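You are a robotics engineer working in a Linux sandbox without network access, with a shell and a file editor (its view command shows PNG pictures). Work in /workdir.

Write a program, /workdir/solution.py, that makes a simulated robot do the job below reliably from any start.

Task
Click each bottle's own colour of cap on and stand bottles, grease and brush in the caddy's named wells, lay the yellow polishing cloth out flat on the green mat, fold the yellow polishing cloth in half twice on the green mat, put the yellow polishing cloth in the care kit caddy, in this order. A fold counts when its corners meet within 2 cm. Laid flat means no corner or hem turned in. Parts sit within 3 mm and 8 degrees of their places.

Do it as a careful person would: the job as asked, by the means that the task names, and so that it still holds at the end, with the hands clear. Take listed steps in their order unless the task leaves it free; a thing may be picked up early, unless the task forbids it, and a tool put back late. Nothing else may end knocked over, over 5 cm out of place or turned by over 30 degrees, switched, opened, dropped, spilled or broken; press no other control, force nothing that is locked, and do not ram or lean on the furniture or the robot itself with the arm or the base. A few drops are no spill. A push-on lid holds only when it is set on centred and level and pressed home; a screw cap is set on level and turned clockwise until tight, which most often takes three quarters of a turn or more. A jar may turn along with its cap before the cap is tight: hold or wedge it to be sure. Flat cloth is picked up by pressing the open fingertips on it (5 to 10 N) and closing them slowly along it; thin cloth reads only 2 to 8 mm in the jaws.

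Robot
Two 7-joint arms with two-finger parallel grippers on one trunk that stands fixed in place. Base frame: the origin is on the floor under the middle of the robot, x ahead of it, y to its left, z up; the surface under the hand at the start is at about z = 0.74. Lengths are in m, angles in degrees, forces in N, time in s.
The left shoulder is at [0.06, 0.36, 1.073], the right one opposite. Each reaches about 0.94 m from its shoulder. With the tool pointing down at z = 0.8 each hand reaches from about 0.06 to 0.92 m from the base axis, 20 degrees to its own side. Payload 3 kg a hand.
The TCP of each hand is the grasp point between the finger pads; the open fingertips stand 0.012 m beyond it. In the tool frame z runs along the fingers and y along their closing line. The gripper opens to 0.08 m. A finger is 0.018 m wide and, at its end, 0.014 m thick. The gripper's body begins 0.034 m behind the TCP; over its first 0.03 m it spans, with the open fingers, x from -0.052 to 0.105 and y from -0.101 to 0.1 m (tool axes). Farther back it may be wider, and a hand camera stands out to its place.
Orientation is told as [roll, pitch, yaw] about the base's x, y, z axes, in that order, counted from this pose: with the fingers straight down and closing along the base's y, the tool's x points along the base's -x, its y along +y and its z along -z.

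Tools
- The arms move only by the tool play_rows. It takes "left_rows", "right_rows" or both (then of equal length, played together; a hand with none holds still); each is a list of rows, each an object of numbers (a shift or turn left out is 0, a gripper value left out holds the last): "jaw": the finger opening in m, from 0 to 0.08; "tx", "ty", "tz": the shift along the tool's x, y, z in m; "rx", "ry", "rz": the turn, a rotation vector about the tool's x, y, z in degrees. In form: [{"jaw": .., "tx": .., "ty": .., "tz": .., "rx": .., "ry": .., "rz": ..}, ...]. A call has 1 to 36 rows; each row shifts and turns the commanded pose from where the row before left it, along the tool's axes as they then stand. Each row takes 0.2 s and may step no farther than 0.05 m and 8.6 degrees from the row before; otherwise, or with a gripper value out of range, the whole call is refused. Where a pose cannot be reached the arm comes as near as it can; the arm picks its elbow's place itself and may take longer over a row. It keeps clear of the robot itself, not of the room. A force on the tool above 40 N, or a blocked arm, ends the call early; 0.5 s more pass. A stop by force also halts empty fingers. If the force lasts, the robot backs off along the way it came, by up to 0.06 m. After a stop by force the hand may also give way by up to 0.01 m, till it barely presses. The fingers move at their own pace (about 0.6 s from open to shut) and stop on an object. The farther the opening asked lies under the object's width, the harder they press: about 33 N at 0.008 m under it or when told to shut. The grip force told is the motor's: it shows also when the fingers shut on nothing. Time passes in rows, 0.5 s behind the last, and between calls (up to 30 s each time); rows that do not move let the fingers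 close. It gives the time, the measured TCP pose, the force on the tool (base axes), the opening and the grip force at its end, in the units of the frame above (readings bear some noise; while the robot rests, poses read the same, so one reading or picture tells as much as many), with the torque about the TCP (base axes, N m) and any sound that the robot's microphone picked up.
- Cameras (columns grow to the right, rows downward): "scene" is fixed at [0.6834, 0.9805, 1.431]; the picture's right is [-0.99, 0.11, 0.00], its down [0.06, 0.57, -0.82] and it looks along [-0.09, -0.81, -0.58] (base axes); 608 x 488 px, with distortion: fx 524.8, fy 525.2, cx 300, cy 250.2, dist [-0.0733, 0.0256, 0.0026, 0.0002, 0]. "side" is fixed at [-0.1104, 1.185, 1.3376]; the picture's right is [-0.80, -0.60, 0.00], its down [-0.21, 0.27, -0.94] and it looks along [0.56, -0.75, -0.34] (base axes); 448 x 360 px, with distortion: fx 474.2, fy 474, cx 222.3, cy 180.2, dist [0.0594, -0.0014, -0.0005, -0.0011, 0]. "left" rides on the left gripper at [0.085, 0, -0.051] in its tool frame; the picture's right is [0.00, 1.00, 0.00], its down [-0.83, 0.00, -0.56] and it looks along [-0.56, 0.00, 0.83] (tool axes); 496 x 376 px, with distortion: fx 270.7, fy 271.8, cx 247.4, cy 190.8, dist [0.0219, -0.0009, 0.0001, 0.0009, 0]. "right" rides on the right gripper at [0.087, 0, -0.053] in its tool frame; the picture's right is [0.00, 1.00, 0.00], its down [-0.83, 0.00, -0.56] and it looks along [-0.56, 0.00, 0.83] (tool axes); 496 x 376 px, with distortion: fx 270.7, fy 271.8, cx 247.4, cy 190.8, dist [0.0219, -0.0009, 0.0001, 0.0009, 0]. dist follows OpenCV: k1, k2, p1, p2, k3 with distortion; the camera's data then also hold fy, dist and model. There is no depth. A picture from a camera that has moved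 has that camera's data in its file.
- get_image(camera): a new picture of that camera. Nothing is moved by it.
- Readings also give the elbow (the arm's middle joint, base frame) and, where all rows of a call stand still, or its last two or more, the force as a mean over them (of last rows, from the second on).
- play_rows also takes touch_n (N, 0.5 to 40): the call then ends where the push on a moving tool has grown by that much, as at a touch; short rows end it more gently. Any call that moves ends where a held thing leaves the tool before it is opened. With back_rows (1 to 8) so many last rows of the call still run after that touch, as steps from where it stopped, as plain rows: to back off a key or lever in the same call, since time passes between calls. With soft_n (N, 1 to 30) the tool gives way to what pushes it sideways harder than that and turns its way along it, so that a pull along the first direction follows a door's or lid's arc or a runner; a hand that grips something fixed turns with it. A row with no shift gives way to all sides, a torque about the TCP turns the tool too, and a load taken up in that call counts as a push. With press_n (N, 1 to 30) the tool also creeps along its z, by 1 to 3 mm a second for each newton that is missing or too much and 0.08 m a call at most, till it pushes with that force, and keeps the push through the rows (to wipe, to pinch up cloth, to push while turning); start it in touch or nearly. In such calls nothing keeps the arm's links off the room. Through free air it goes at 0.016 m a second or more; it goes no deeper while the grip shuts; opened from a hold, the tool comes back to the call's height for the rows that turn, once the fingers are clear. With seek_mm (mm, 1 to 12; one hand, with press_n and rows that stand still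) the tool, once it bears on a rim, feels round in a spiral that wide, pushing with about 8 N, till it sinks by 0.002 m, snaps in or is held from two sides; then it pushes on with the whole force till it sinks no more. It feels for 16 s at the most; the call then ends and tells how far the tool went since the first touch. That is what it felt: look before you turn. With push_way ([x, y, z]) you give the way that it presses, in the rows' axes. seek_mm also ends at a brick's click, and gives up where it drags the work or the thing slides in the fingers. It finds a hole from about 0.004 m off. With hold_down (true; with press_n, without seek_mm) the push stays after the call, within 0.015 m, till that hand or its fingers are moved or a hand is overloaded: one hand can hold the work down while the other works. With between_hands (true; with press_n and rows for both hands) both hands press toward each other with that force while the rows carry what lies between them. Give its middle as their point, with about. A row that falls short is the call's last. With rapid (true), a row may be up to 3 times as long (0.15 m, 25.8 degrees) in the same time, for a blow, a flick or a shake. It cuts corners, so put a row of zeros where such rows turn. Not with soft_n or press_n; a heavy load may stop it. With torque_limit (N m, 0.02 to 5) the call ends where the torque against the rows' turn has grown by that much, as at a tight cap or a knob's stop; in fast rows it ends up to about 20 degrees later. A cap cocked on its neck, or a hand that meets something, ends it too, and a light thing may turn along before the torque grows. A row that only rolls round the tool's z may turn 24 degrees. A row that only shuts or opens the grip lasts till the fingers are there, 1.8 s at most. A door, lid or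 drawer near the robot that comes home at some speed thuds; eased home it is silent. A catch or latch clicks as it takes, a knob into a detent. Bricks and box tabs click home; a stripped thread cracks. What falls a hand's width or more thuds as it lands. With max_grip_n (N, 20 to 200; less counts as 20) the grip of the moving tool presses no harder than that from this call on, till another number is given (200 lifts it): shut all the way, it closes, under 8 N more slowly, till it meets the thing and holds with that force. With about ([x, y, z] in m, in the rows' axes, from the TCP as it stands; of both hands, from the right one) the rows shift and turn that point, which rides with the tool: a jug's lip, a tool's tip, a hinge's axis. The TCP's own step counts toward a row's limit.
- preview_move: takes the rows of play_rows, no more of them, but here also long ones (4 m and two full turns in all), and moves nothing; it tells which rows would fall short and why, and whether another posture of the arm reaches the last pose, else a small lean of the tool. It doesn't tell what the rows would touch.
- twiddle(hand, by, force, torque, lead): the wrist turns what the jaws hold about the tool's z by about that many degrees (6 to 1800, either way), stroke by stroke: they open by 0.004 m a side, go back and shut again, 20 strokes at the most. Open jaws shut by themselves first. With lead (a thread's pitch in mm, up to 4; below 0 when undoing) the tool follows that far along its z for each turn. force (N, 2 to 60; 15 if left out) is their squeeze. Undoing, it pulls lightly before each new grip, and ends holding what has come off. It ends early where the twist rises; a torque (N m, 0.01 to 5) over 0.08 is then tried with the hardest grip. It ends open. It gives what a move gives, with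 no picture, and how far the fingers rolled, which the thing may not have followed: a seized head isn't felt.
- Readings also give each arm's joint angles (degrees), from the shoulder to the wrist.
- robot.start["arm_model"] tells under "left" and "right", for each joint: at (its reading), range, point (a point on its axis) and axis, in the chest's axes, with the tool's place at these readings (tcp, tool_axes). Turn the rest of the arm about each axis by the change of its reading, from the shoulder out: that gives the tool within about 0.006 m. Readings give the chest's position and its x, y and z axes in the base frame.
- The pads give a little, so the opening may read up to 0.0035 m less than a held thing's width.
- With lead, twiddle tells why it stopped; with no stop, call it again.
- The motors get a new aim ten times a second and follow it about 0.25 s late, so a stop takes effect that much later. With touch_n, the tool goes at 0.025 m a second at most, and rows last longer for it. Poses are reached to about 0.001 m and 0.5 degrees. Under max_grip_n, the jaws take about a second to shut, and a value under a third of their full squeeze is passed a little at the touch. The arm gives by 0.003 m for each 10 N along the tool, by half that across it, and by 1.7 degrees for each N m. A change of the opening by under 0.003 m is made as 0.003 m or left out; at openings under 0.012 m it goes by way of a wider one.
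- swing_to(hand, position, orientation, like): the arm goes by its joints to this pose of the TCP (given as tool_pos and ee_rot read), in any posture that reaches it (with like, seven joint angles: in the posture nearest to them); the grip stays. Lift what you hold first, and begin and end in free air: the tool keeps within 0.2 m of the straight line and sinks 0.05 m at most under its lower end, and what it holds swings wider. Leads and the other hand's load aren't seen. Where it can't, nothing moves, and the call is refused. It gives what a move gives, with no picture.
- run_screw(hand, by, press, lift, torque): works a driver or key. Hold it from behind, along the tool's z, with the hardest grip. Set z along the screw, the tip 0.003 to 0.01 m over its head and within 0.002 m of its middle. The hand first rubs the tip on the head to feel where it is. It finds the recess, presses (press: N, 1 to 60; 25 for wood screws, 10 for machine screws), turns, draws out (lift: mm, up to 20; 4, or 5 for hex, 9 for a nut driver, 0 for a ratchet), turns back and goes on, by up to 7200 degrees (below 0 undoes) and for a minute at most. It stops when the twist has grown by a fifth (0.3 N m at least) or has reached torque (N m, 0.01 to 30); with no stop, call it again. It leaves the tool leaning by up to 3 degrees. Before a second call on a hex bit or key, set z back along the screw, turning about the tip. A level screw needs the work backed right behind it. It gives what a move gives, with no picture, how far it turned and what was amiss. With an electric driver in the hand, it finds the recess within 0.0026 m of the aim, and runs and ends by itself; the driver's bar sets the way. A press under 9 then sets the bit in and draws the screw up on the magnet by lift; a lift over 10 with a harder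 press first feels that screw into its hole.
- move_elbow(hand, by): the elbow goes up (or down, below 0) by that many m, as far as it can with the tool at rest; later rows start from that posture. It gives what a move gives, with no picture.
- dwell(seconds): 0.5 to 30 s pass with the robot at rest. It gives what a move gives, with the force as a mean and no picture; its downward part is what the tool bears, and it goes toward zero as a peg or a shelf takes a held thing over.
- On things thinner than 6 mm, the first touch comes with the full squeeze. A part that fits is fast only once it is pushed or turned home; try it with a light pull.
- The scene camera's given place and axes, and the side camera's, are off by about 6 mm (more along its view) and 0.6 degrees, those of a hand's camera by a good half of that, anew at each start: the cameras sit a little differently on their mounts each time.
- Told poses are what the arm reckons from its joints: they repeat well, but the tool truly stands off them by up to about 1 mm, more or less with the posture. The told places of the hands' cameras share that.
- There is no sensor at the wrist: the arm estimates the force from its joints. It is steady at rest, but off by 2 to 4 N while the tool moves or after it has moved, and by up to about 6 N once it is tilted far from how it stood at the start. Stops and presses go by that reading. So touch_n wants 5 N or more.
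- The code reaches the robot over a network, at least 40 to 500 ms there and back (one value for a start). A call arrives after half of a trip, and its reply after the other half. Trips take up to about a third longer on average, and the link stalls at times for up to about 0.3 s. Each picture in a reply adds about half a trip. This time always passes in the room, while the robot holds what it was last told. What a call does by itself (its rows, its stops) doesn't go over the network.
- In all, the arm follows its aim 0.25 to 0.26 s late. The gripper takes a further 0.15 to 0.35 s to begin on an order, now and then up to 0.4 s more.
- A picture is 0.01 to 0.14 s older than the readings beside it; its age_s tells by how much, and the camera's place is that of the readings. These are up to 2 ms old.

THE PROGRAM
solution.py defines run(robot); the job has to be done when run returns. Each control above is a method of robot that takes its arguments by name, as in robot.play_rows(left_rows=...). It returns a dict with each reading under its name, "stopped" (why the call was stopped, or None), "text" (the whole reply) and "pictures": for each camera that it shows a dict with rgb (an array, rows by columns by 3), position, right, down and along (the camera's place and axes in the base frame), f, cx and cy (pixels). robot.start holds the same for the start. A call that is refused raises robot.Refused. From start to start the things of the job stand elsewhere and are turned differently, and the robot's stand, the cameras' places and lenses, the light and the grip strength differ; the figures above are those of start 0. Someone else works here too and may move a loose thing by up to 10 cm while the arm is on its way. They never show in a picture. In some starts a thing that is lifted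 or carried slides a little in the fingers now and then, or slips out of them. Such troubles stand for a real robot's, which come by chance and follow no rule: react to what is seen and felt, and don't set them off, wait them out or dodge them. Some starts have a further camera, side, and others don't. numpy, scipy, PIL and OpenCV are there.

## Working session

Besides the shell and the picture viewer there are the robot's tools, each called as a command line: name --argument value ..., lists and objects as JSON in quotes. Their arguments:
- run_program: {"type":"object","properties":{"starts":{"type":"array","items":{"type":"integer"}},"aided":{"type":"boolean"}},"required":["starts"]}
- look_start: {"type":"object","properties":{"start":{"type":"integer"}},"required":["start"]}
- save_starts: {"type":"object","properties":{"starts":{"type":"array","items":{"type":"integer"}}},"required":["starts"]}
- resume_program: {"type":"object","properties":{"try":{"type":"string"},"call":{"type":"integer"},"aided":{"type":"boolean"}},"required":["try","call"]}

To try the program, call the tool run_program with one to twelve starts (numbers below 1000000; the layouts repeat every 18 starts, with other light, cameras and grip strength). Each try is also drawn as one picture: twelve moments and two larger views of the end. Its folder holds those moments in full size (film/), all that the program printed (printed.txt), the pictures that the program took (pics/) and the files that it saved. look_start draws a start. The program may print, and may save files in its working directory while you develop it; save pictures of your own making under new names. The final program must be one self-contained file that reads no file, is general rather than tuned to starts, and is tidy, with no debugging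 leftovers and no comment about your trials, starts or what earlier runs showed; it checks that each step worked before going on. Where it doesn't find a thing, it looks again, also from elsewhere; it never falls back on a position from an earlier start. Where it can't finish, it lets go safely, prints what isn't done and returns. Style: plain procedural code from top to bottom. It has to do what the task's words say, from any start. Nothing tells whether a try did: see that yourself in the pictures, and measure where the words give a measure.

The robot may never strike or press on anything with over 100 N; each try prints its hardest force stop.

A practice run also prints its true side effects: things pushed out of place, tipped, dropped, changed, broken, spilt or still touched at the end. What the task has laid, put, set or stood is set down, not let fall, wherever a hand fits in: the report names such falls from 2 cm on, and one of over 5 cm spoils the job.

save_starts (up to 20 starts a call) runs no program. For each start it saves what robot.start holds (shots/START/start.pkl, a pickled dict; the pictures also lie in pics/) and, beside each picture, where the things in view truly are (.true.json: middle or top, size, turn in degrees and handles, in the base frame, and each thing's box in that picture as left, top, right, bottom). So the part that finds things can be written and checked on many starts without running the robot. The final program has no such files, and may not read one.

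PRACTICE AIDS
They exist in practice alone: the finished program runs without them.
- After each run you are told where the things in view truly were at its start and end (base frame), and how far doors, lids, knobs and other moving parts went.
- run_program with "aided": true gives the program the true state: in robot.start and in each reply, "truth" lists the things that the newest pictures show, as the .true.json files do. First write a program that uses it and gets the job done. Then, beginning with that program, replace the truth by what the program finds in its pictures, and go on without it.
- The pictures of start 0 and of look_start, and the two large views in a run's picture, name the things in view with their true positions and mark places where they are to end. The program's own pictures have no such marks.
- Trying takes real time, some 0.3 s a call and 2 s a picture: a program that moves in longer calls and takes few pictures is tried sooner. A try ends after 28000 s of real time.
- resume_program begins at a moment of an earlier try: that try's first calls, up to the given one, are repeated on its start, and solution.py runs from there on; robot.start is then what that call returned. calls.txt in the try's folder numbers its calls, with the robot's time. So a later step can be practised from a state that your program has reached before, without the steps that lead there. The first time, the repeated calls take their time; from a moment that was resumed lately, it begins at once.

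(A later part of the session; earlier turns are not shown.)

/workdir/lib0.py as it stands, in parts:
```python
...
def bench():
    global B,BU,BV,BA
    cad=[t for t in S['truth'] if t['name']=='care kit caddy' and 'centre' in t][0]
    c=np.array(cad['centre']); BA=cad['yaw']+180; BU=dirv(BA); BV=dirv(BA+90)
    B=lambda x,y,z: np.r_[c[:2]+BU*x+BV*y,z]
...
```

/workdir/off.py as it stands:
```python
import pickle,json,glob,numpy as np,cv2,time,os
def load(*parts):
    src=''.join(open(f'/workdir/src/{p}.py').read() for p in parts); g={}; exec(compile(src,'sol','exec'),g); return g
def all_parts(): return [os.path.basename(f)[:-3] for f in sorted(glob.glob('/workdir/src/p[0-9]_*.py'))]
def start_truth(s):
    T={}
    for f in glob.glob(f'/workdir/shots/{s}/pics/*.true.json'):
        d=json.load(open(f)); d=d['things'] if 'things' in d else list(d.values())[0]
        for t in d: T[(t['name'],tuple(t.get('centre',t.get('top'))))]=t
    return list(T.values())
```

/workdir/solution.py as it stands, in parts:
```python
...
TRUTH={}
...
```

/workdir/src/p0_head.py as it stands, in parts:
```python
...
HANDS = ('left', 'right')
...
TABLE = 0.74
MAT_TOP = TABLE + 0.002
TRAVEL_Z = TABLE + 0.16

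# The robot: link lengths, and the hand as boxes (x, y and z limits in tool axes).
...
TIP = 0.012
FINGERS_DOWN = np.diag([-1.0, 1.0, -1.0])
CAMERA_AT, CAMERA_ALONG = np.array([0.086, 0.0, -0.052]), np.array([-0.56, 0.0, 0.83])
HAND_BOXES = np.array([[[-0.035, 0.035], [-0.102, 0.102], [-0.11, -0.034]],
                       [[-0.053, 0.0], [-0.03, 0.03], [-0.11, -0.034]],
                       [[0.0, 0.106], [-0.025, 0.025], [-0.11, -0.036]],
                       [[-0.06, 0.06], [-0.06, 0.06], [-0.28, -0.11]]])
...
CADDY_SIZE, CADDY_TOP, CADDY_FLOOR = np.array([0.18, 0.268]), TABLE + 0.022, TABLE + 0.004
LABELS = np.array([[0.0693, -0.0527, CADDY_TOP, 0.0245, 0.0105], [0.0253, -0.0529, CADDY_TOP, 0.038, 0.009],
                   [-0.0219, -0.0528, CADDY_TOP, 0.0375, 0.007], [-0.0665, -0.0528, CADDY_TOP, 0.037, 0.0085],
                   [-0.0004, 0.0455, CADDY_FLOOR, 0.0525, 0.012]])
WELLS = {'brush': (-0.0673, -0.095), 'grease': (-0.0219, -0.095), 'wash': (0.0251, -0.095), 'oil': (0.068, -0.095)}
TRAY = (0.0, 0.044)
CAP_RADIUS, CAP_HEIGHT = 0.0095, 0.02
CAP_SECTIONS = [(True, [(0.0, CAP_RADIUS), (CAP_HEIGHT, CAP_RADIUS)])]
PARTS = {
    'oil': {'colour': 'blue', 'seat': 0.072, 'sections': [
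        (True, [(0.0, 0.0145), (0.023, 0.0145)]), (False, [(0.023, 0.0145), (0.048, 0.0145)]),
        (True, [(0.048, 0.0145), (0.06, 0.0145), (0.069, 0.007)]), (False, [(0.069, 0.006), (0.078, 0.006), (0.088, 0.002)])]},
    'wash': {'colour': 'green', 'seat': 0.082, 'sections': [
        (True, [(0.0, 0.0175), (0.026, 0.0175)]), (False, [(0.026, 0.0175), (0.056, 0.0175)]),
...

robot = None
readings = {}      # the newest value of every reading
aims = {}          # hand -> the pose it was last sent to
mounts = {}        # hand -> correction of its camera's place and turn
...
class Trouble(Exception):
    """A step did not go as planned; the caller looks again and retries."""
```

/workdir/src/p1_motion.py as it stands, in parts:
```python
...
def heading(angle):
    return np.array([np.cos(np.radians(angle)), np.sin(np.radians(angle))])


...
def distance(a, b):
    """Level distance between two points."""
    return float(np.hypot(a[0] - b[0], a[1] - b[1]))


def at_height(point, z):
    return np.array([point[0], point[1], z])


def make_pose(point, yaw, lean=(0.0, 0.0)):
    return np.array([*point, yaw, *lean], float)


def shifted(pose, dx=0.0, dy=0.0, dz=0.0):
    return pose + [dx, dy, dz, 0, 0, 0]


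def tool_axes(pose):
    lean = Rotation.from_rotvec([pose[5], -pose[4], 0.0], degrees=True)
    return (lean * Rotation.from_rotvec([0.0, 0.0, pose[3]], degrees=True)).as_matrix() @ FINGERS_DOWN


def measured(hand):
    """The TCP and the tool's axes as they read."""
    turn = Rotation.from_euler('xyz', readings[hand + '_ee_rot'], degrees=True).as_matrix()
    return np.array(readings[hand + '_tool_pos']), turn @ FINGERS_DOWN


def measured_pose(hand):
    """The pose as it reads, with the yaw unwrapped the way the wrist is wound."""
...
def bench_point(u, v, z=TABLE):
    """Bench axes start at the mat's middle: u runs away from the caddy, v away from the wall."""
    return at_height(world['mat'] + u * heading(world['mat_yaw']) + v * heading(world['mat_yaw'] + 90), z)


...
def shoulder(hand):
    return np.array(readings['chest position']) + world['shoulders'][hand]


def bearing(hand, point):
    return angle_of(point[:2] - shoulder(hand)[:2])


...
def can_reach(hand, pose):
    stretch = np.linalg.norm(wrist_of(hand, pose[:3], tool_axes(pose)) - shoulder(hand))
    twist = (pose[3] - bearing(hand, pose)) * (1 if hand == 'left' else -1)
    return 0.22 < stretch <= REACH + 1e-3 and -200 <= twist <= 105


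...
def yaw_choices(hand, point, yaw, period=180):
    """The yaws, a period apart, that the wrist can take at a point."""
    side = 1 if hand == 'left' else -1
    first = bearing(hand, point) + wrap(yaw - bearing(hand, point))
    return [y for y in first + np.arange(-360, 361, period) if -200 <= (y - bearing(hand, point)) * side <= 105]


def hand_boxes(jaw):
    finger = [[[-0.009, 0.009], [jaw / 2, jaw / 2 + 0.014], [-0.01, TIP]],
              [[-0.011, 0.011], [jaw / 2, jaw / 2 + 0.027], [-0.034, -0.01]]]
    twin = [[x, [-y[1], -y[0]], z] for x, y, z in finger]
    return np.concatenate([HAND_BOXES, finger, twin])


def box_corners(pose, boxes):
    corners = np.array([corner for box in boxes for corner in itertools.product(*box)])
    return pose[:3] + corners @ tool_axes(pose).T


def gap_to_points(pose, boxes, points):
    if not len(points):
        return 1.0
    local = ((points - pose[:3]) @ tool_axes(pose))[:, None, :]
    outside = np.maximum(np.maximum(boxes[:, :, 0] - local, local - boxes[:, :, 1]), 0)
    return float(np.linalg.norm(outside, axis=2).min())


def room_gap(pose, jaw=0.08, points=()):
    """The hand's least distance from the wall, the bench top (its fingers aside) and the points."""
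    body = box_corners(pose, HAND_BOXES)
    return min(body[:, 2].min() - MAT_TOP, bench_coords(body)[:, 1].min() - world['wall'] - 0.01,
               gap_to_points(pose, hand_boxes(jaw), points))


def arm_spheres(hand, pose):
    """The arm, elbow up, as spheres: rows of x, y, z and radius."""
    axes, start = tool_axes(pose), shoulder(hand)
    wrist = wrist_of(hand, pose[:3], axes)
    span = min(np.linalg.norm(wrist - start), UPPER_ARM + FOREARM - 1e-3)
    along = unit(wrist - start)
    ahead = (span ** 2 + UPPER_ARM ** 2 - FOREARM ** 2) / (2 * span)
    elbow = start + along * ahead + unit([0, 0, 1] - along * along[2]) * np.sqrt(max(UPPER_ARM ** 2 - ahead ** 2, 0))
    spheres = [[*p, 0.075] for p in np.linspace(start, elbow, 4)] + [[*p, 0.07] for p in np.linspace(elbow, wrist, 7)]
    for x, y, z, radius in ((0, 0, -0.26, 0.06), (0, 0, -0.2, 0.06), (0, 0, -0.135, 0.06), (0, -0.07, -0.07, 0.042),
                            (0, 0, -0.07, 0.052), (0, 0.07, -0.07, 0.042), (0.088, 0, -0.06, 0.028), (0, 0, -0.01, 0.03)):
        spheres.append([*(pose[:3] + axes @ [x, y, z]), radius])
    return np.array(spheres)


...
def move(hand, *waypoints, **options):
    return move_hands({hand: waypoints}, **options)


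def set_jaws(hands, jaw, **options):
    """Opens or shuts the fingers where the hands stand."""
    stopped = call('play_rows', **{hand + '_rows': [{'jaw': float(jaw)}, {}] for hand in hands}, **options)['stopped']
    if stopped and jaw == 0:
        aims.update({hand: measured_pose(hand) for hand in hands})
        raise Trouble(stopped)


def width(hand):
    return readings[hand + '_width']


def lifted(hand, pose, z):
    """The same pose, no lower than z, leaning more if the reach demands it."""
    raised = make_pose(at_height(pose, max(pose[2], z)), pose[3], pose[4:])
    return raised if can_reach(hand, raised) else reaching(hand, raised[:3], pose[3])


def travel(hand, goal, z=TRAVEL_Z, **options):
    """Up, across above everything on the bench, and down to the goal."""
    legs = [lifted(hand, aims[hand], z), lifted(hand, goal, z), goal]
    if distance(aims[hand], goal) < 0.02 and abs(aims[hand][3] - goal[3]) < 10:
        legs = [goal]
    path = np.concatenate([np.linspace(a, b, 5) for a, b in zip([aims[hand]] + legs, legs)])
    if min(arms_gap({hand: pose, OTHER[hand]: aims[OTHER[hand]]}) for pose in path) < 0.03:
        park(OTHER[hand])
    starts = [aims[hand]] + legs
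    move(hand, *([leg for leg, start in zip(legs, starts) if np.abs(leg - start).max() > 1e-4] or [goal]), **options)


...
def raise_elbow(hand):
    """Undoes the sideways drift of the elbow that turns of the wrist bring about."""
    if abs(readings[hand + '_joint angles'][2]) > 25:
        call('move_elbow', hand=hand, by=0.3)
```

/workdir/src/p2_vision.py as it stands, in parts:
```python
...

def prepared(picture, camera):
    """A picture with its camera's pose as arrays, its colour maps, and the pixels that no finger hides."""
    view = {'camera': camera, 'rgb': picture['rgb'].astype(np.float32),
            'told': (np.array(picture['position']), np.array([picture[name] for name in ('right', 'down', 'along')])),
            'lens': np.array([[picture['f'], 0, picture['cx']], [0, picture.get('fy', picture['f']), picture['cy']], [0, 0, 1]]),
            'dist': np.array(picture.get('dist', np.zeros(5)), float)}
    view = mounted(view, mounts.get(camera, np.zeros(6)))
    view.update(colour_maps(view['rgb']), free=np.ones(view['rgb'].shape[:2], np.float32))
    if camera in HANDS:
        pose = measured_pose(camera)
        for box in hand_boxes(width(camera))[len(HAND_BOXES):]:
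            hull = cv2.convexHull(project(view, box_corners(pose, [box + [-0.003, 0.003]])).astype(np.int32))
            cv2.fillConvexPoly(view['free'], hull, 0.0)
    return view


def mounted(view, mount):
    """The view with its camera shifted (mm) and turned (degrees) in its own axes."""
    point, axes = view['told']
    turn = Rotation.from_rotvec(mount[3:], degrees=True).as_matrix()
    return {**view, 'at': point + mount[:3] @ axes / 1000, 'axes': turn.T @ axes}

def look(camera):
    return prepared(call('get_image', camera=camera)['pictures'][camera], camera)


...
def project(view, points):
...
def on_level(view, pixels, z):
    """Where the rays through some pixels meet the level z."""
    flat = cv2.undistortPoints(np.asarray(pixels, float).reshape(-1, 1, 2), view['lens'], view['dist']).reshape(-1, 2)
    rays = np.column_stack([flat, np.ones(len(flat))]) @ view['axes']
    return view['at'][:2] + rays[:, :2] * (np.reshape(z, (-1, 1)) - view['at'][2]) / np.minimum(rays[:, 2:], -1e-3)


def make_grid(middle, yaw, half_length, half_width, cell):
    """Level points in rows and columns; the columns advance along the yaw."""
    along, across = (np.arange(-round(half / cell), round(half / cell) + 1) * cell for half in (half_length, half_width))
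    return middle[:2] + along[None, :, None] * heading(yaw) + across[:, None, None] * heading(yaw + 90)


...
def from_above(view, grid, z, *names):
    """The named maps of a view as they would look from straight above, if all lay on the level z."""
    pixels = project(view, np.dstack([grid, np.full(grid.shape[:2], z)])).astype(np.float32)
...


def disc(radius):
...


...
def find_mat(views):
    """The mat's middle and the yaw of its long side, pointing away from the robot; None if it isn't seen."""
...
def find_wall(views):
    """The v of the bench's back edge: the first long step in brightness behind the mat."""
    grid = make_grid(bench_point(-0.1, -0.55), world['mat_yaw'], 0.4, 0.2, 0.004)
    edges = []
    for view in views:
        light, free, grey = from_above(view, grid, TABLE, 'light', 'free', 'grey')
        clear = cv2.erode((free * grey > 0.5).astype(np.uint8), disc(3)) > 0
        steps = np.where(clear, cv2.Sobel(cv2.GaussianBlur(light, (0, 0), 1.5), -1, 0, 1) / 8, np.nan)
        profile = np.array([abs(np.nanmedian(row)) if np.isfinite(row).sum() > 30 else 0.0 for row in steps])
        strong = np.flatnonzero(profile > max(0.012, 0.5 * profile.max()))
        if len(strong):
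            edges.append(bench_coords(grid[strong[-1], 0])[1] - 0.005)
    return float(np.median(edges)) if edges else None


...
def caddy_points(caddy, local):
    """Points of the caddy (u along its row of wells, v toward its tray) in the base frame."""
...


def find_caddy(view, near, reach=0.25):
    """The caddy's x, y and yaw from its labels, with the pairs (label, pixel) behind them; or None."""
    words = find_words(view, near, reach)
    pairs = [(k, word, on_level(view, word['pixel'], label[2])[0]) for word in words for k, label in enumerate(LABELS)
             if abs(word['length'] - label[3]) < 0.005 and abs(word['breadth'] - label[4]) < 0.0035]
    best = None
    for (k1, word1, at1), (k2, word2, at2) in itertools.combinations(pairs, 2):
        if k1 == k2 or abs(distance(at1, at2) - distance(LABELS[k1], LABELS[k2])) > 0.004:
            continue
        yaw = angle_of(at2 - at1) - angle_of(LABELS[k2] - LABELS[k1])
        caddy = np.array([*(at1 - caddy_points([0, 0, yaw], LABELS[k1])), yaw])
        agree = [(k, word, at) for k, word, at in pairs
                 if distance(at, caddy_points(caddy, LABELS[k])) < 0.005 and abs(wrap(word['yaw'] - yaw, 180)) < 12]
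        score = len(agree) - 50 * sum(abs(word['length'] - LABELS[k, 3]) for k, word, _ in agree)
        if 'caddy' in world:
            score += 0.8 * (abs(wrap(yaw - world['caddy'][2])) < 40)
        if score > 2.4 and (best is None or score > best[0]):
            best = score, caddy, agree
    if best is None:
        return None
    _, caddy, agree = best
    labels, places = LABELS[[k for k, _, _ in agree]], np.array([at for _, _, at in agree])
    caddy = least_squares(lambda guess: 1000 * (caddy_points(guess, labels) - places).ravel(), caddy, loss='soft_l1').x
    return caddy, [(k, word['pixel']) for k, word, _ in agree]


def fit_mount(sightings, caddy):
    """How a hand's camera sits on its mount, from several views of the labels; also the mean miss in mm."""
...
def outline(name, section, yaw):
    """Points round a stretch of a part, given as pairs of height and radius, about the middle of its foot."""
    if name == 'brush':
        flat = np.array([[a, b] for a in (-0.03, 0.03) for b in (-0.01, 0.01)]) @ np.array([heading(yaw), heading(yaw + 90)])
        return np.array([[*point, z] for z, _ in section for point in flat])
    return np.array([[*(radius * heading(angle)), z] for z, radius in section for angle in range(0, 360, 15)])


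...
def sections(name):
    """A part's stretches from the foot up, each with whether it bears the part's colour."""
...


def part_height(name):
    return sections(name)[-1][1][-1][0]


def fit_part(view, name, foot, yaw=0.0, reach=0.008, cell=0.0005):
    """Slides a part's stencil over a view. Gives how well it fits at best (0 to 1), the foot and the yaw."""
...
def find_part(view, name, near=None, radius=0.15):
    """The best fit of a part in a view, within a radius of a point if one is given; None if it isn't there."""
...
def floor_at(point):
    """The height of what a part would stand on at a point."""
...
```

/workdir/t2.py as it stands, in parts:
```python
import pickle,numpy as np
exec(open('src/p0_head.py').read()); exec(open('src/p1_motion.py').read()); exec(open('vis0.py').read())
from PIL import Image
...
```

```bash
cd /workdir; python3 - <<'E'
s=open('src/p0_head.py').read()
s=s.replace("[[0.0693, -0.0527, CADDY_TOP, 0.0245, 0.0105], [0.0253, -0.0529, CADDY_TOP, 0.038, 0.009],","[[0.0697, -0.0529, CADDY_TOP, 0.0238, 0.0106], [0.0251, -0.0529, CADDY_TOP, 0.0374, 0.0093],")
s=s.replace("[-0.0219, -0.0528, CADDY_TOP, 0.0375, 0.007], [-0.0665, -0.0528, CADDY_TOP, 0.037, 0.0085],","[-0.0217, -0.0527, CADDY_TOP, 0.0373, 0.0072], [-0.0665, -0.0526, CADDY_TOP, 0.0371, 0.0084],")
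s=s.replace("[-0.0004, 0.0455, CADDY_FLOOR, 0.0525, 0.012]","[-0.0006, 0.0452, CADDY_FLOOR, 0.051, 0.011]")
open('src/p0_head.py','w').write(s)
s=open('src/p1_motion.py').read()
s=s.replace('''def shifted(pose''','''def tilted(point, yaw, tilt):
    """A pose that leans about the fingers' closing line; a tilt above 0 points them away from the camera."""
    return make_pose(point, yaw, tilt * heading(yaw))


def shifted(pose''')
s=s.replace('''def arm_spheres(''','''def best_pose(hand, point, yaws, jaw, points, tilts=(0,), under=()):
    """The cost and the pose of the easiest way to have the TCP at a point, come from above; None if there is none."""
    points = points[np.linalg.norm(points[:, :2] - point[:2], axis=1) < 0.17]
    options = []
    for tilt, wanted in itertools.product(tilts, yaws):
        for yaw in yaw_choices(hand, point, wanted, 360):
            pose = tilted(point + [0, 0, 1e-4 * abs(tilt)], yaw, tilt)
            if can_reach(hand, pose) and can_reach(hand, shifted(pose, dz=0.12)) and gap_to_points(pose, HAND_BOXES, under) > 0.002:
                gap = room_gap(pose, jaw, points)
                if gap > 0.003:
                    cost = (abs(yaw - bearing(hand, point)) + 0.3 * abs(yaw - aims[hand][3])) / 120 + abs(tilt) / 10
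                    options.append((cost + 150 * max(0.02 - gap, 0), pose))
    return min(options, key=lambda option: option[0], default=None)


def arm_spheres(''')
s=s.replace('''def travel(hand, goal, z=TRAVEL_Z, **options):
    """Up, across above everything on the bench, and down to the goal."""
''','''def travel(hand, goal, z=TRAVEL_Z, **options):
    """Up, across above everything on the bench, and down to the goal."""
    raise_elbow(hand)
''')
s=s.replace('''    if abs(readings[hand + '_joint angles'][2]) > 25:''','''    if abs(readings[hand + '_joint angles'][2]) > 25 and aims[hand][2] > TRAVEL_Z - 0.05:''')
open('src/p1_motion.py','w').write(s)
s=open('src/p2_vision.py').read()
s=s.replace("for a in (-0.03, 0.03) for b","for a in np.linspace(-0.03, 0.03, 7) for b")
s=s.replace('''        for box in hand_boxes(width(camera))[len(HAND_BOXES):]:
            hull = cv2.convexHull(project(view, box_corners(pose, [box + [-0.003, 0.003]])).astype(np.int32))
            cv2.fillConvexPoly(view['free'], hull, 0.0)
    return view
''','''        for box in hand_boxes(width(camera))[len(HAND_BOXES):]:
            view = hiding(view, box_corners(pose, [box]))
    return view


def hiding(view, points, margin=4):
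    """The view without the patch that some points span."""
    free, hull = view['free'].copy(), cv2.convexHull(project(view, points).astype(np.int32))
    cv2.polylines(cv2.fillConvexPoly(free, hull, 0.0), [hull], True, 0.0, 2 * margin)
    return {**view, 'free': free}
''')
s=s.replace("abs(word['length'] - label[3]) < 0.005 and abs(word['breadth'] - label[4]) < 0.0035","abs(word['length'] - label[3]) < 0.003 and abs(word['breadth'] - label[4]) < 0.003")
s=s.replace('''def part_height(name):''','''def skin(name, foot, yaw):
    """Points all over a part."""
    profile = np.array([level for _, section in sections(name) for level in section])
    heights = np.linspace(0, profile[-1, 0], 12)
    return foot + outline(name, np.column_stack([heights, np.interp(heights, *profile[np.argsort(profile[:, 0])].T)]), yaw)


def part_height(name):''')
open('src/p2_vision.py','w').write(s)
E
cat > src/p3_parts.py <<'E'


# ---------------------------------------------------------------- looking about

def viewpoint(hand, target, span, yaws=range(-90, 91, 30), tilts=(-20, -10, 0, 10, 20, 30)):
    """The cost and the pose of a hand whose camera looks at a point from a span away; None if there is none."""
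    options = []
    for turn, tilt in itertools.product(yaws, tilts):
        axes = tool_axes(tilted(target, bearing(hand, target) + turn, tilt))
        pose = tilted(target - axes @ (span * SIGHT_LINE + CAMERA_AT), bearing(hand, target) + turn, tilt)
        if can_reach(hand, pose) and distance(pose, shoulder(hand)) > 0.25 and room_gap(pose) > 0.03:
            options.append(((tilt - tilts[0]) / 20 + abs(turn) / 60 + 2 * distance(pose, shoulder(hand)), pose))
    return min(options, key=lambda option: option[0], default=None)


def look_at(target, span, hands=HANDS, **choices):
    """Takes a picture of a point with the hand that does it most easily."""
    options = [(option, hand) for hand in hands for option in [viewpoint(hand, target, span, **choices)] if option]
    if not options:
        raise Trouble('no camera can be brought over that place')
    (_, pose), hand = min(options, key=lambda option: option[0][0])
    travel(hand, pose, CARRY_Z if hand in world['held'] else TRAVEL_Z, jaw=None if hand in world['held'] else 0.08)
    return look(hand)


def note_heaps(view):
    """Keeps a height map of the crumpled fabric on the bench."""
    free, *colours = from_above(view, world['heap_grid'], TABLE + 0.02, 'free', *world['heaps'])
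    seen = (free > 0.5) & (np.linalg.norm(world['heap_grid'] - view['at'][:2], axis=2) < 1.2 * (view['at'][2] - TABLE))
    for heights, colour in zip(world['heaps'].values(), colours):
        mask = cv2.morphologyEx((colour > 0.5).astype(np.uint8), cv2.MORPH_CLOSE, disc(2))
        mask = cv2.morphologyEx(mask, cv2.MORPH_OPEN, disc(1))
        heights[seen] = np.minimum(0.012 * cv2.distanceTransform(mask, cv2.DIST_L2, 3), 0.065)[seen]


def note_things(view, wanted=None):
    """Takes in where a view shows the caddy and the loose parts. Gives the names of those seen."""
    seen = set()
    if view['camera'] in world['held']:
        view = hiding(view, skin(*held_part(view['camera'])), 8)
    middle = on_level(view, [[view['lens'][0, 2], 0.35 * len(view['free'])]], CADDY_TOP)[0]
    found = find_caddy(view, middle, min(view['at'][2] - TABLE, 0.33))
    if found:
        world['caddy'] = found[0]
        world['parts'].update({name: well_place(name) for name in world['stowed']})
        seen.add('caddy')
    for name in PARTS:
        gone = name in world['stowed'] or name in [held[0] for held in world['held'].values()]
        if not gone and not world['capped'].get(name.removesuffix(' cap') if name.endswith(' cap') else None):
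            fit = find_part(view, name)
            if fit and (fit[0] > 0.7 or name == wanted or name not in world['parts']):
                world['parts'][name] = fit[1:]
                seen.add(name)
        if name in world['parts'] and (name in seen or name in world['stowed']):
            view = hiding(view, skin(name, *world['parts'][name]))
    return seen


def search(*names):
    """Looks over the bench, from more and more places, till the named things have all been seen."""
    missing = set(names)
    hands = [hand for hand in HANDS if hand in world['held']] or HANDS
    for count, (u, v, span) in enumerate(LOOKOUTS):
        try:
            view = look_at(bench_point(u, v), span, hands)
        except Trouble as trouble:
            print(f'Could not look at the bench from one place: {trouble}.')
            continue
        note_heaps(view)
        missing -= note_things(view)
        if not missing and (count or len(names) == 1):
            return
    raise Trouble('could not find the ' + ' or the '.join(sorted(missing)))


def calibrate(hand):
    """Learns how a hand's camera sits on its mount by looking at the caddy's labels from several sides."""
    if hand in mounts:
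        return
    sightings = []
    for turn, span in ((0, 0.27), (-70, 0.2), (-150, 0.24), (70, 0.2)):
        target = at_height(caddy_points(world['caddy'], (0.0, -0.035)), CADDY_TOP)
        turns = [(turn + slack) * (1 if hand == 'left' else -1) for slack in (0, 20, -20)]
        if viewpoint(hand, target, span, turns, (0, 10)):
            view = look_at(target, span, [hand], yaws=turns, tilts=(0, 10))
            found = find_caddy(view, target)
            if found:
                world['caddy'] = found[0]
                sightings.append((view, found[1]))
    mount, error = fit_mount(sightings, world['caddy']) if len(sightings) > 2 else (None, np.inf)
    if error > 0.7:
        raise Trouble('the views of the caddy do not agree')
    mounts[hand] = mount


def clutter(*but):
    """Points on everything that stands on the bench, but for the named parts and heaps."""
    local = make_grid(np.zeros(2), 0, *CADDY_SIZE / 2, 0.009).reshape(-1, 2)
    local = local[np.abs(local - TRAY).max(axis=1) > 0.083]
    points = [np.column_stack([caddy_points(world['caddy'], local), np.full(len(local), CADDY_TOP)])]
    points += [skin(name, *place) for name, place in world['parts'].items() if name not in but]
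    points += [np.dstack([world['heap_grid'], TABLE + heights])[heights > 0]
               for colour, heights in world['heaps'].items() if colour not in but]
    return np.concatenate(points)


# ---------------------------------------------------------------- handling the parts

def well_place(name):
    return at_height(caddy_points(world['caddy'], WELLS[name]), CADDY_FLOOR), world['caddy'][2] + 90


def seat_place(bottle):
    return world['parts'][bottle][0] + [0, 0, PARTS[bottle]['seat']], 0.0


def grip_height(name):
    """How far above its foot a part is gripped: a capped bottle by its cap, an open one under its shoulder."""
    if 'seat' in PARTS[name] and not world['capped'].get(name):
        return part_height(name) - 0.029
    return part_height(name) - 0.005


def grip_width(name):
    return 2 * (CAP_RADIUS if world['capped'].get(name) else PARTS[name]['sections'][0][1][0][1])


def pose_for(hand, name, place, slack, tilts=(0,), but=()):
    """The cost and the pose of a hand that holds a part at a place, with some slack in its jaws; or None."""
    foot, yaw = place
    yaws = (yaw, yaw + 180) if name == 'brush' else world['mat_yaw'] + np.arange(0, 360, 10)
    return best_pose(hand, foot + [0, 0, grip_height(name)], yaws, grip_width(name) + slack, clutter(name, *but), tilts,
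                     skin(name, foot, yaw))


def held_part(hand):
    """The name, foot and yaw of the part in a hand."""
    name, height = world['held'][hand][:2]
    return name, measured(hand)[0] - [0, 0, height], aims[hand][3]


def hover(hand, pose):
    travel(hand, make_pose(at_height(pose, CARRY_Z if hand in world['held'] else TRAVEL_Z - 0.02), pose[3], pose[4:]),
           CARRY_Z if hand in world['held'] else TRAVEL_Z, jaw=None if hand in world['held'] else 0.06)


def aim_at(hand, wanted, plan):
    """Hovers over a planned pose and looks again, till the plan stands. Gives the pose and the last view."""
    for _ in range(4):
        option = plan()
        if option is None:
            raise Trouble(f'the {hand} hand has no way to the {wanted}')
        hover(hand, option[1])
        view = look(hand)
        note_heaps(hiding(view, skin(*held_part(hand)), 8) if hand in world['held'] else view)
        check_hold(hand)
        if wanted not in note_things(view, wanted):
            search(wanted)
            continue
        option = plan()
        if option and distance(option[1], aims[hand]) < 0.02 and abs(option[1][3] - aims[hand][3]) < 25:
            return option[1], view
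    raise Trouble(f'the {wanted} is not where it was seen')


def check_hold(hand):
    if hand in world['held'] and abs(width(hand) - world['held'][hand][2]) > 0.004:
        raise Trouble(f"the {world['held'][hand][0]} has slipped")


def lower(hand, pose, clear, beyond, force=5):
    """Goes down to some way above a pose, then on past it till something is touched. Gives how far above it that was."""
    move(hand, make_pose(at_height(pose, aims[hand][2]), pose[3], pose[4:]), shifted(pose, dz=clear), step=0.025)
    move(hand, shifted(pose, dz=-beyond), step=0.004, touch_n=force)
    return measured(hand)[0][2] - pose[2]


def pick(hand, name, tilts=(0,)):
    pose, _ = aim_at(hand, name, lambda: pose_for(hand, name, world['parts'][name], 0.016, tilts))
    foot = world['parts'][name][0]
    set_jaws([hand], grip_width(name) + 0.016)
    if lower(hand, pose, part_height(name) - grip_height(name) + TIP + 0.006, 0.0, 7) > 0.003:
        raise Trouble(f'the fingers met something over the {name}')
    set_jaws([hand], 0.0, max_grip_n=40)
    if abs(width(hand) - grip_width(name)) > 0.004:
        raise Trouble(f'the {name} is not in the fingers')
    world['held'][hand] = name, measured(hand)[0][2] - foot[2], width(hand), pose[4:] @ heading(pose[3])
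    del world['parts'][name]
    move(hand, shifted(pose, dz=0.03), step=0.015)
    check_hold(hand)


def let_go(hand):
    """Opens the fingers a little and draws the hand straight up."""
    name, foot, yaw = held_part(hand)
    set_jaws([hand], min(width(hand) + 0.012, 0.08))
    del world['held'][hand]
    world['parts'][name] = foot, yaw
    move(hand, shifted(aims[hand], dz=0.03), lifted(hand, shifted(aims[hand], dz=0.03), TRAVEL_Z), step=0.025)


def free_spot(hand, name, tilt, for_hands):
    """A pose in which to set a part down with room round it, where the given hands can take it again."""
    spots = make_grid(bench_point(-0.18, -0.07), world['mat_yaw'], 0.2, 0.19, 0.02).reshape(-1, 2)
    points = clutter(name)
    room = np.array([np.linalg.norm(points[:, :2] - spot, axis=1).min() for spot in spots])
    far = np.array([max(distance(spot, shoulder(other)) for other in for_hands) for spot in spots])
    for spot in spots[np.argsort(3 * np.maximum(far - 0.76, 0) + 0.05 * far - np.minimum(room, 0.09))]:
        level = all(floor_at(spot + 0.025 * heading(angle)) == floor_at(spot) != CADDY_FLOOR for angle in range(0, 360, 45))
        option = level and pose_for(hand, name, (at_height(spot, floor_at(spot)), bearing(hand, spot)), 0.016, (tilt,))
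        if option:
            return option[1]
    raise Trouble(f'there is no room for the {name}')


def set_down(hand, for_hands):
    name, _, _, tilt = world['held'][hand]
    pose = free_spot(hand, name, tilt, for_hands)
    hover(hand, pose)
    check_hold(hand)
    lower(hand, pose, 0.02, 0.008)
    let_go(hand)


def hand_for(name, place, but=()):
    """The hand that can take a part to a place. Moves it, or a bottle in its way, if neither can as things stand."""
    for _ in range(4):
        takes = {hand: pose_for(hand, name, world['parts'][name], 0.016) for hand in HANDS}
        puts = {hand: pose_for(hand, name, place(), 0.012, but=but) for hand in HANDS}
        costs = {hand: takes[hand][0] + puts[hand][0] + 2 * (hand not in mounts) for hand in HANDS if takes[hand] and puts[hand]}
        if costs:
            return min(costs, key=costs.get)
        foot = world['parts'][name][0]
        near = [bottle for bottle in BOTTLES if bottle != name and bottle not in world['stowed']
                and distance(world['parts'][bottle][0], foot) < 0.1]
        if but and any(takes.values()):
            shift(but[0], [hand for hand in HANDS if takes[hand]][:1])
        elif near and not any(takes.values()):
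            shift(min(near, key=lambda bottle: distance(world['parts'][bottle][0], foot)), ['left'])
        else:
            shift(name, [hand for hand in HANDS if puts[hand]][:1] or HANDS)
    raise Trouble(f'no hand can take the {name} to its place')


def shift(name, for_hands):
    """Moves a part to a free spot within easy reach of the given hands."""
    tilts = (0, 10, -10, 20, -20, -30)
    takes = {hand: pose_for(hand, name, world['parts'][name], 0.016, tilts) for hand in HANDS}
    costs = {hand: takes[hand][0] + 2 * (hand not in for_hands) for hand in HANDS if takes[hand]}
    if not costs:
        raise Trouble(f'no hand can get at the {name}')
    hand = min(costs, key=costs.get)
    calibrate(hand)
    pick(hand, name, tilts)
    set_down(hand, for_hands)


def click_cap(bottle):
    cap = bottle + ' cap'
    hand = hand_for(cap, lambda: seat_place(bottle), [bottle])
    calibrate(hand)
    pick(hand, cap)
    pose, _ = aim_at(hand, bottle, lambda: pose_for(hand, cap, seat_place(bottle), 0.012, but=[bottle]))
    above = lower(hand, pose, 0.025, 0.004)
    if above > 0.006:
        raise Trouble(f'the {cap} stopped on the nozzle')
    if 'snap' not in readings['text']:
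        move(hand, shifted(pose, dz=-0.01), step=0.002, touch_n=18)
    if 'snap' not in readings['text']:
        raise Trouble(f'the {cap} did not click')
    let_go(hand)
    world['capped'][bottle] = True
    del world['parts'][cap]


def stand_in_well(name):
    hand = hand_for(name, lambda: well_place(name))
    calibrate(hand)
    pick(hand, name)
    for _ in range(2):
        pose, _ = aim_at(hand, 'caddy', lambda: pose_for(hand, name, well_place(name), 0.012))
        above = lower(hand, pose, CADDY_TOP - CADDY_FLOOR + 0.012, 0.004)
        if above > 0.01:
            call('play_rows', **{hand + '_rows': [{}] * 3}, press_n=8, seek_mm=4)
            aims[hand] = measured_pose(hand)
            move(hand, make_pose(at_height(aims[hand], pose[2] - 0.004), pose[3]), step=0.004, touch_n=5)
            above = measured(hand)[0][2] - pose[2]
        if above < 0.01:
            break
    else:
        raise Trouble(f'the {name} does not go into its well')
    let_go(hand)
    world['stowed'].add(name)
    view = look(hand)
    note_things(view)
    score, foot, _ = fit_part(view, name, *well_place(name))
    if score < 0.45 or distance(foot, well_place(name)[0]) > 0.004:
        world['stowed'].remove(name)
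        raise Trouble(f'the {name} does not stand in its well')


def recover():
    """After a mishap: sets down what is held, and brings the empty hands up."""
    for hand in HANDS:
        aims[hand] = measured_pose(hand)
        if hand in world['held'] and width(hand) > 0.008:
            world['held'][hand] = (*world['held'][hand][:2], width(hand), world['held'][hand][3])
            set_down(hand, [hand])
        world['held'].pop(hand, None)
        if aims[hand][2] < TRAVEL_Z - 0.03:
            set_jaws([hand], min(width(hand) + 0.015, 0.08))
            move(hand, lifted(hand, aims[hand], TRAVEL_Z), step=0.02)
E
cat > src/p5_run.py <<'E'


# ---------------------------------------------------------------- the job

def find_bench():
    views = [prepared(picture, camera) for camera, picture in robot.start['pictures'].items()]
    for hand in (None, *HANDS):
        if hand:
            inward = 0.12 * heading(bearing(hand, aims[hand]))
            move(hand, shifted(aims[hand], *-inward, 0.05))
            views = [look(camera) for camera in robot.start['pictures']]
        mat = find_mat(views)
        if mat:
            world['mat'], world['mat_yaw'] = mat
            world['wall'] = find_wall(views)
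            if world['wall']:
                world['heap_grid'] = make_grid(bench_point(-0.1, -0.15), world['mat_yaw'], 0.5, 0.36, 0.01)
                world['heaps'] = {colour: np.zeros(world['heap_grid'].shape[:2]) for colour in ('orange', 'yellow')}
                return
    raise Trouble('the mat and the bench are not to be seen')


def loose_parts():
    return [name for name in PARTS if name not in world['stowed'] and not (name.endswith(' cap') and world['capped'].get(name[:-4]))]


def persist(step, *arguments):
    """Does a step; after a mishap it makes things safe, looks again and tries anew."""
    for attempt in range(5):
        try:
            if attempt:
                recover()
                search('caddy', *loose_parts())
            return step(*arguments)
        except Trouble as trouble:
            print(f'Trying again: {trouble}.')
    raise Trouble('it failed five times')


def run(the_robot):
    global robot
    robot = the_robot
    readings.update(robot.start)
    aims.update({hand: measured_pose(hand) for hand in HANDS})
    mounts.clear()
    world.update(shoulders={hand: np.array(robot.start['arm_model'][hand]['point'][0]) for hand in HANDS},
                 parts={}, held={}, capped={}, stowed=set())
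    find_bench()
    persist(search, 'caddy', *PARTS)
    for bottle in BOTTLES:
        persist(click_cap, bottle)
    for name in WELLS:
        persist(stand_in_well, name)
E
python3 - <<'E'
s=open('/workdir/src/p0_head.py').read()
s=s.replace("TRAVEL_Z = TABLE + 0.16\n","TRAVEL_Z, CARRY_Z = TABLE + 0.16, TABLE + 0.22\n")
s=s.replace("CAMERA_AT, CAMERA_ALONG = np.array([0.086, 0.0, -0.052]), np.array([-0.56, 0.0, 0.83])","CAMERA_AT, SIGHT_LINE = np.array([0.086, 0.0, -0.052]), np.array([-0.36, 0.0, 0.933])")
s=s.replace("TRAY = (0.0, 0.044)\n","TRAY = (0.0, 0.044)\nBOTTLES = ('oil', 'wash')\n")
s=s.replace("robot = None\n","""# Places to look at on the bench (u, v), and from how far.
LOOKOUTS = ((-0.3, -0.02, 0.38), (-0.29, -0.28, 0.38), (-0.08, -0.05, 0.38), (-0.45, -0.3, 0.3), (-0.45, 0.02, 0.3),
            (-0.27, -0.15, 0.26), (-0.27, 0.08, 0.26), (-0.27, -0.36, 0.26), (0.05, 0.0, 0.38))

robot = None
""")
open('/workdir/src/p0_head.py','w').write(s)
E
cat > src/dev.py <<'E'


# ---- development only
import sys, pickle, time, traceback, functools
LOG=[]; TRUTH=[]; DEPTH=[0]
_call=call
def call(control, **a):
    r=_call(control, **a)
    if r.get('truth'): TRUTH[:]=r['truth']
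    if control=='get_image':
        p=dict(r['pictures'][a['camera']]); p['rgb']=cv2.imencode('.png',p['rgb'])[1]
        LOG.append(dict(cam=a['camera'],pic=p,truth=r.get('truth'),S={k:v for k,v in readings.items() if k not in('pictures','text','truth')},
                        world=pickle.dumps({k:v for k,v in world.items() if k!='heap_grid'}),mounts=dict(mounts),aims=dict(aims),by=[f.name for f in traceback.extract_stack()[-7:-2]]))
    else:
        extra=[l[:150] for l in r['text'].split('\n') if not l.startswith(('left_','right_','chest','t:','left joints','right joints')) and 'as much as was asked' not in l]
        if extra: print('  '*DEPTH[0]+'!',r['t'],extra)
    return r
def short(x):
    if isinstance(x,np.ndarray): return str(np.round(x,4).tolist()) if x.size<13 else 'arr'
    if isinstance(x,dict): return '{'+','.join(f'{k}:{short(v)}' for k,v in x.items())+'}' if len(x)<8 else 'dict'
    if isinstance(x,(tuple,list,set)): return '('+','.join(short(v) for v in list(x)[:8])+')'
    if isinstance(x,(float,np.floating)): return '%.4f'%x
    return 'fn' if callable(x) else str(x)
def traced(name):
    f=globals()[name]
    def g(*a,**k):
        print('  '*DEPTH[0]+name,short(a),'t',readings.get('t'),'#%d'%len(LOG)); DEPTH[0]+=1
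        try: r=f(*a,**k)
        finally: DEPTH[0]-=1
        if r is not None: print('  '*DEPTH[0]+' ->',short(r))
        return r
    globals()[name]=g
def traced1(name):
    f=globals()[name]
    def g(*a,**k):
        r=f(*a,**k); print('  '*DEPTH[0]+name,short(a),'->',short(r),'t',readings.get('t'),'#%d'%len(LOG)); return r
    globals()[name]=g
for n in 'search calibrate pick shift set_down click_cap stand_in_well recover'.split(): traced(n)
for n in 'lower note_things'.split(): traced1(n)
_run=run
def run(r):
    out=sys.stdout; sys.stdout=open('out.txt','w',buffering=1)
    try: _run(r)
    except Exception: traceback.print_exc(file=sys.stdout); print(traceback.format_exc()[-300:],file=out)
    finally: print(mounts); pickle.dump(LOG,open('log.pkl','wb'))
E
cat > build.sh <<'E'
cd /workdir; cat src/p[0-9]_*.py $@ > solution.py; python3 -m pyflakes solution.py 2>/dev/null | head; python3 -c "import solution"
E
cat >> off.py <<'E'
def restore(G,l):
    G['readings'].update(l['S']); w=G['world']; w.clear(); w.update(pickle.loads(l['world'])); G['mounts'].clear(); G['mounts'].update(l['mounts']); G['aims'].update(l['aims'])
    if 'mat' in w: w['heap_grid']=G['make_grid'](G['bench_point'](-0.1,-0.15),w['mat_yaw'],0.5,0.36,0.01)
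    p=dict(l['pic']); p['rgb']=cv2.imdecode(p['rgb'],1); return G['prepared'](p,l['cam'])
def log(run): return pickle.load(open(f'/workdir/runs/{run}/log.pkl','rb'))
def sheet(ims,cols,out='/workdir/v/a.png',scale=1.0,tags=None):
    ims=[np.clip(i,0,255).astype(np.uint8) for i in ims]; ims=[np.dstack([i]*3) if i.ndim==2 else i.copy() for i in ims]
    ims=[cv2.resize(i,None,fx=scale,fy=scale,interpolation=cv2.INTER_AREA) for i in ims]
    h=max(i.shape[0] for i in ims); w=max(i.shape[1] for i in ims); W=np.zeros((h*((len(ims)+cols-1)//cols),w*cols,3),np.uint8)
    for k,i in enumerate(ims):
        if tags: cv2.putText(i,str(tags[k]),(3,13),0,0.45,(255,0,255),1,cv2.LINE_AA)
        W[h*(k//cols):h*(k//cols)+i.shape[0],w*(k%cols):w*(k%cols)+i.shape[1]]=i
    cv2.imwrite(out,W[...,::-1])
E
bash build.sh src/dev.py
cat > t7.py <<'E'
from off import *
G=load(*all_parts()); globals().update(G)
N={'oil':'oil bottle','wash':'wash bottle','brush':'chain brush','grease':'grease tub','oil cap':'bottle cap','wash cap':'bottle cap'}
for s in range(36):
    st=pickle.load(open(f'shots/{s}/start.pkl','rb')); readings.update(st); world.clear()
    world.update(shoulders={hand: np.array(st['arm_model'][hand]['point'][0]) for hand in HANDS},parts={}, held={}, capped={}, stowed=set())
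    V=[prepared(p,c) for c,p in st['pictures'].items()]
    world['mat'],world['mat_yaw']=find_mat(V); world['wall']=find_wall(V); T=start_truth(s)
    for v in V:
        if v['camera']!='left': continue
        t0=time.time(); o=[]
        for n in PARTS:
            f=find_part(v,n)
            if f: o.append(f"{n} {f[0]:.2f} {1000*min(distance(t['centre'],f[1]) for t in T if t['name']==N[n]):.0f}")
        print(s,o,'caddy' in note_things(v),round(time.time()-t0,1))
E
python3 t7.py
```

```text
0 ['oil 0.85 4', 'wash 0.66 5', 'oil cap 0.84 3', 'wash cap 0.67 342', 'brush 0.84 2', 'grease 0.68 3'] True 1.3
1 ['oil 0.83 1', 'brush 0.77 3', 'grease 0.76 1'] False 0.7
2 ['brush 0.93 4'] False 0.4
3 ['oil 0.82 4', 'wash 0.70 3', 'wash cap 0.57 4', 'brush 0.91 11'] False 0.8
4 ['oil 0.64 15', 'wash 0.74 10', 'oil cap 0.89 2', 'wash cap 0.63 245', 'brush 0.92 1', 'grease 0.66 6'] False 1.5
5 ['oil 0.68 11', 'oil cap 0.72 7', 'brush 0.88 6'] True 1.0
6 ['oil 0.83 6', 'wash 0.65 9', 'oil cap 0.85 1', 'wash cap 0.82 2', 'brush 0.92 2'] True 1.7
7 ['oil 0.86 2', 'oil cap 0.85 2', 'wash cap 0.69 1', 'brush 0.93 3'] False 1.5
8 ['oil 0.84 5', 'oil cap 0.90 5', 'wash cap 0.64 6', 'brush 0.91 6', 'grease 0.75 5'] False 0.8
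9 ['oil 0.84 6', 'oil cap 0.88 3', 'wash cap 0.69 435', 'brush 0.88 2', 'grease 0.56 157'] False 1.7
10 ['oil 0.84 7', 'wash 0.67 8', 'oil cap 0.87 3', 'wash cap 0.59 4', 'grease 0.70 3'] False 1.1
11 ['wash cap 0.74 6'] False 0.4
12 ['wash cap 0.81 5', 'brush 0.77 3', 'grease 0.79 4'] False 0.7
13 ['oil cap 0.87 4', 'wash cap 0.74 3'] False 0.5
14 ['oil 0.84 3', 'brush 0.90 3'] False 0.6
15 ['brush 0.93 6', 'grease 0.62 6'] False 0.6
16 ['oil 0.71 1', 'wash 0.79 2', 'oil cap 0.87 2', 'wash cap 0.77 3', 'brush 0.56 12', 'grease 0.61 432'] False 1.4
17 ['oil cap 0.90 4', 'wash cap 0.81 4', 'brush 0.93 4', 'grease 0.59 5'] False 0.7
18 ['wash 0.76 3', 'oil cap 0.86 2', 'wash cap 0.75 2', 'brush 0.90 2'] True 1.4
19 [] False 0.4
20 ['oil 0.77 7', 'wash 0.72 8', 'oil cap 0.82 2', 'wash cap 0.64 499', 'brush 0.90 3'] True 1.1
21 ['oil 0.80 1', 'wash 0.76 2', 'brush 0.89 0'] False 0.8
22 ['oil 0.84 4', 'wash 0.75 2', 'oil cap 0.88 1', 'wash cap 0.63 215', 'brush 0.92 1', 'grease 0.60 1'] False 1.5
23 ['oil 0.85 7', 'wash 0.73 6', 'oil cap 0.87 7', 'wash cap 0.69 204', 'brush 0.91 6', 'grease 0.67 8'] False 1.2
24 ['oil 0.81 3', 'wash 0.68 3', 'oil cap 0.79 4', 'wash cap 0.68 396', 'brush 0.94 4'] False 0.8
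25 ['oil cap 0.85 1', 'wash cap 0.64 400', 'brush 0.94 3', 'grease 0.58 490'] True 1.1
26 ['oil 0.80 1', 'wash 0.71 1', 'oil cap 0.84 2', 'wash cap 0.71 84', 'brush 0.91 3'] True 1.0
27 ['brush 0.96 7'] False 0.4
28 ['oil 0.86 3', 'oil cap 0.86 5', 'wash cap 0.73 4', 'grease 0.69 6'] False 1.1
29 ['oil 0.82 4', 'wash 0.76 3', 'wash cap 0.79 1'] False 0.7
30 ['oil 0.85 5', 'wash 0.61 5', 'oil cap 0.81 4', 'wash cap 0.68 472', 'brush 0.92 3', 'grease 0.63 3'] True 1.1
31 ['oil 0.86 4', 'oil cap 0.78 1', 'wash cap 0.72 1', 'brush 0.86 0', 'grease 0.71 2'] False 0.7
32 ['oil 0.80 6', 'wash 0.71 8', 'oil cap 0.89 3', 'wash cap 0.70 372', 'brush 0.94 3'] False 1.0
33 ['wash 0.66 10', 'oil cap 0.87 5', 'wash cap 0.69 358', 'brush 0.93 5'] False 1.0
34 ['oil 0.78 7', 'wash 0.69 6', 'oil cap 0.83 5', 'wash cap 0.67 4', 'brush 0.87 6', 'grease 0.68 4'] True 1.0
35 ['oil 0.72 7', 'wash 0.67 6', 'oil cap 0.89 3', 'wash cap 0.80 2', 'brush 0.92 2', 'grease 0.55 208'] False 1.4
```

```bash
cd /workdir; cat > t8.py <<'E'
from off import *
G=load(*all_parts()); globals().update(G)
ims=[];tags=[]
for s in range(36):
    st=pickle.load(open(f'shots/{s}/start.pkl','rb')); readings.update(st); world.clear()
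    v=prepared(st['pictures']['left'],'left'); T=start_truth(s)
    r,g,b=cv2.GaussianBlur(v['rgb'],(0,0),0.7).transpose(2,0,1); top=v['rgb'].max(2)+10; sat=(g-r)/top; sb=(g-b)/top
    m=cv2.morphologyEx((v['mat']>0.9).astype(np.uint8),cv2.MORPH_OPEN,disc(20))>0
    o=[]
    for t in T:
        if t['name'] in('bottle cap',):
            p=project(v,np.array(t['centre'])).astype(int)
            if 6<p[0]<490 and 6<p[1]<250:
                w=(slice(p[1]-6,p[1]+7),slice(p[0]-6,p[0]+7))
                if np.percentile(sb[w],80)>0.1: o.append(np.round([np.percentile(sat[w],75),np.percentile(sb[w],75)],2))
    if o: print(s,'mat',np.round(np.percentile(sat[m],[50,99]),2),np.round(np.percentile(sb[m],[50,99]),2),'cap',o)
    for t in T:
        if t['name']=='grease tub':
            p=project(v,np.array(t['centre']))
            if 20<p[0]<480 and 10<p[1]<240:
                ims.append(cv2.resize(cv2.getRectSubPix(v['rgb'],(80,80),tuple(p)),None,fx=2,fy=2)); tags.append(s)
sheet(ims,9,tags=tags)
E
python3 t8.py
```

```text
0 mat [0.18 0.21] [0.14 0.17] cap [array([0.36, 0.27], dtype=float32)]
3 mat [0.18 0.22] [0.19 0.21] cap [array([0.5 , 0.37], dtype=float32)]
5 mat [0.12 0.15] [0.23 0.25] cap [array([0.34, 0.36], dtype=float32)]
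6 mat [0.17 0.21] [0.2  0.23] cap [array([0.48, 0.39], dtype=float32)]
7 mat [0.13 0.18] [0.21 0.24] cap [array([0.52, 0.43], dtype=float32)]
8 mat [0.19 0.22] [0.13 0.15] cap [array([0.55, 0.37], dtype=float32)]
9 mat [0.15 0.19] [0.2  0.22] cap [array([0.36, 0.34], dtype=float32)]
10 mat [0.16 0.2 ] [0.17 0.2 ] cap [array([0.4 , 0.33], dtype=float32)]
11 mat [0.18 0.22] [0.19 0.21] cap [array([0.51, 0.39], dtype=float32)]
12 mat [0.21 0.25] [0.18 0.2 ] cap [array([0.59, 0.42], dtype=float32)]
13 mat [0.2  0.23] [0.15 0.17] cap [array([0.51, 0.37], dtype=float32)]
16 mat [0.2  0.23] [0.21 0.24] cap [array([0.55, 0.43], dtype=float32)]
17 mat [0.17 0.21] [0.19 0.22] cap [array([0.58, 0.43], dtype=float32)]
18 mat [0.2  0.24] [0.18 0.2 ] cap [array([0.56, 0.41], dtype=float32)]
20 mat [0.18 0.22] [0.2  0.22] cap [array([0.44, 0.36], dtype=float32)]
21 mat [0.21 0.24] [0.2  0.22] cap [array([0.53, 0.41], dtype=float32)]
23 mat [0.17 0.21] [0.18 0.21] cap [array([0.31, 0.29], dtype=float32)]
25 mat [0.16 0.2 ] [0.2  0.23] cap [array([0.43, 0.37], dtype=float32)]
26 mat [0.17 0.2 ] [0.18 0.21] cap [array([0.53, 0.4 ], dtype=float32)]
28 mat [0.17 0.21] [0.18 0.2 ] cap [array([0.47, 0.37], dtype=float32)]
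29 mat [0.22 0.26] [0.17 0.2 ] cap [array([0.54, 0.39], dtype=float32)]
30 mat [0.17 0.21] [0.19 0.21] cap [array([0.43, 0.35], dtype=float32)]
31 mat [0.18 0.22] [0.16 0.18] cap [array([0.53, 0.37], dtype=float32)]
32 mat [0.17 0.21] [0.19 0.21] cap [array([0.4 , 0.34], dtype=float32)]
33 mat [0.13 0.17] [0.18 0.21] cap [array([0.42, 0.36], dtype=float32)]
34 mat [0.18 0.22] [0.18 0.21] cap [array([0.52, 0.39], dtype=float32)]
35 mat [0.19 0.23] [0.2  0.23] cap [array([0.57, 0.44], dtype=float32)]
```

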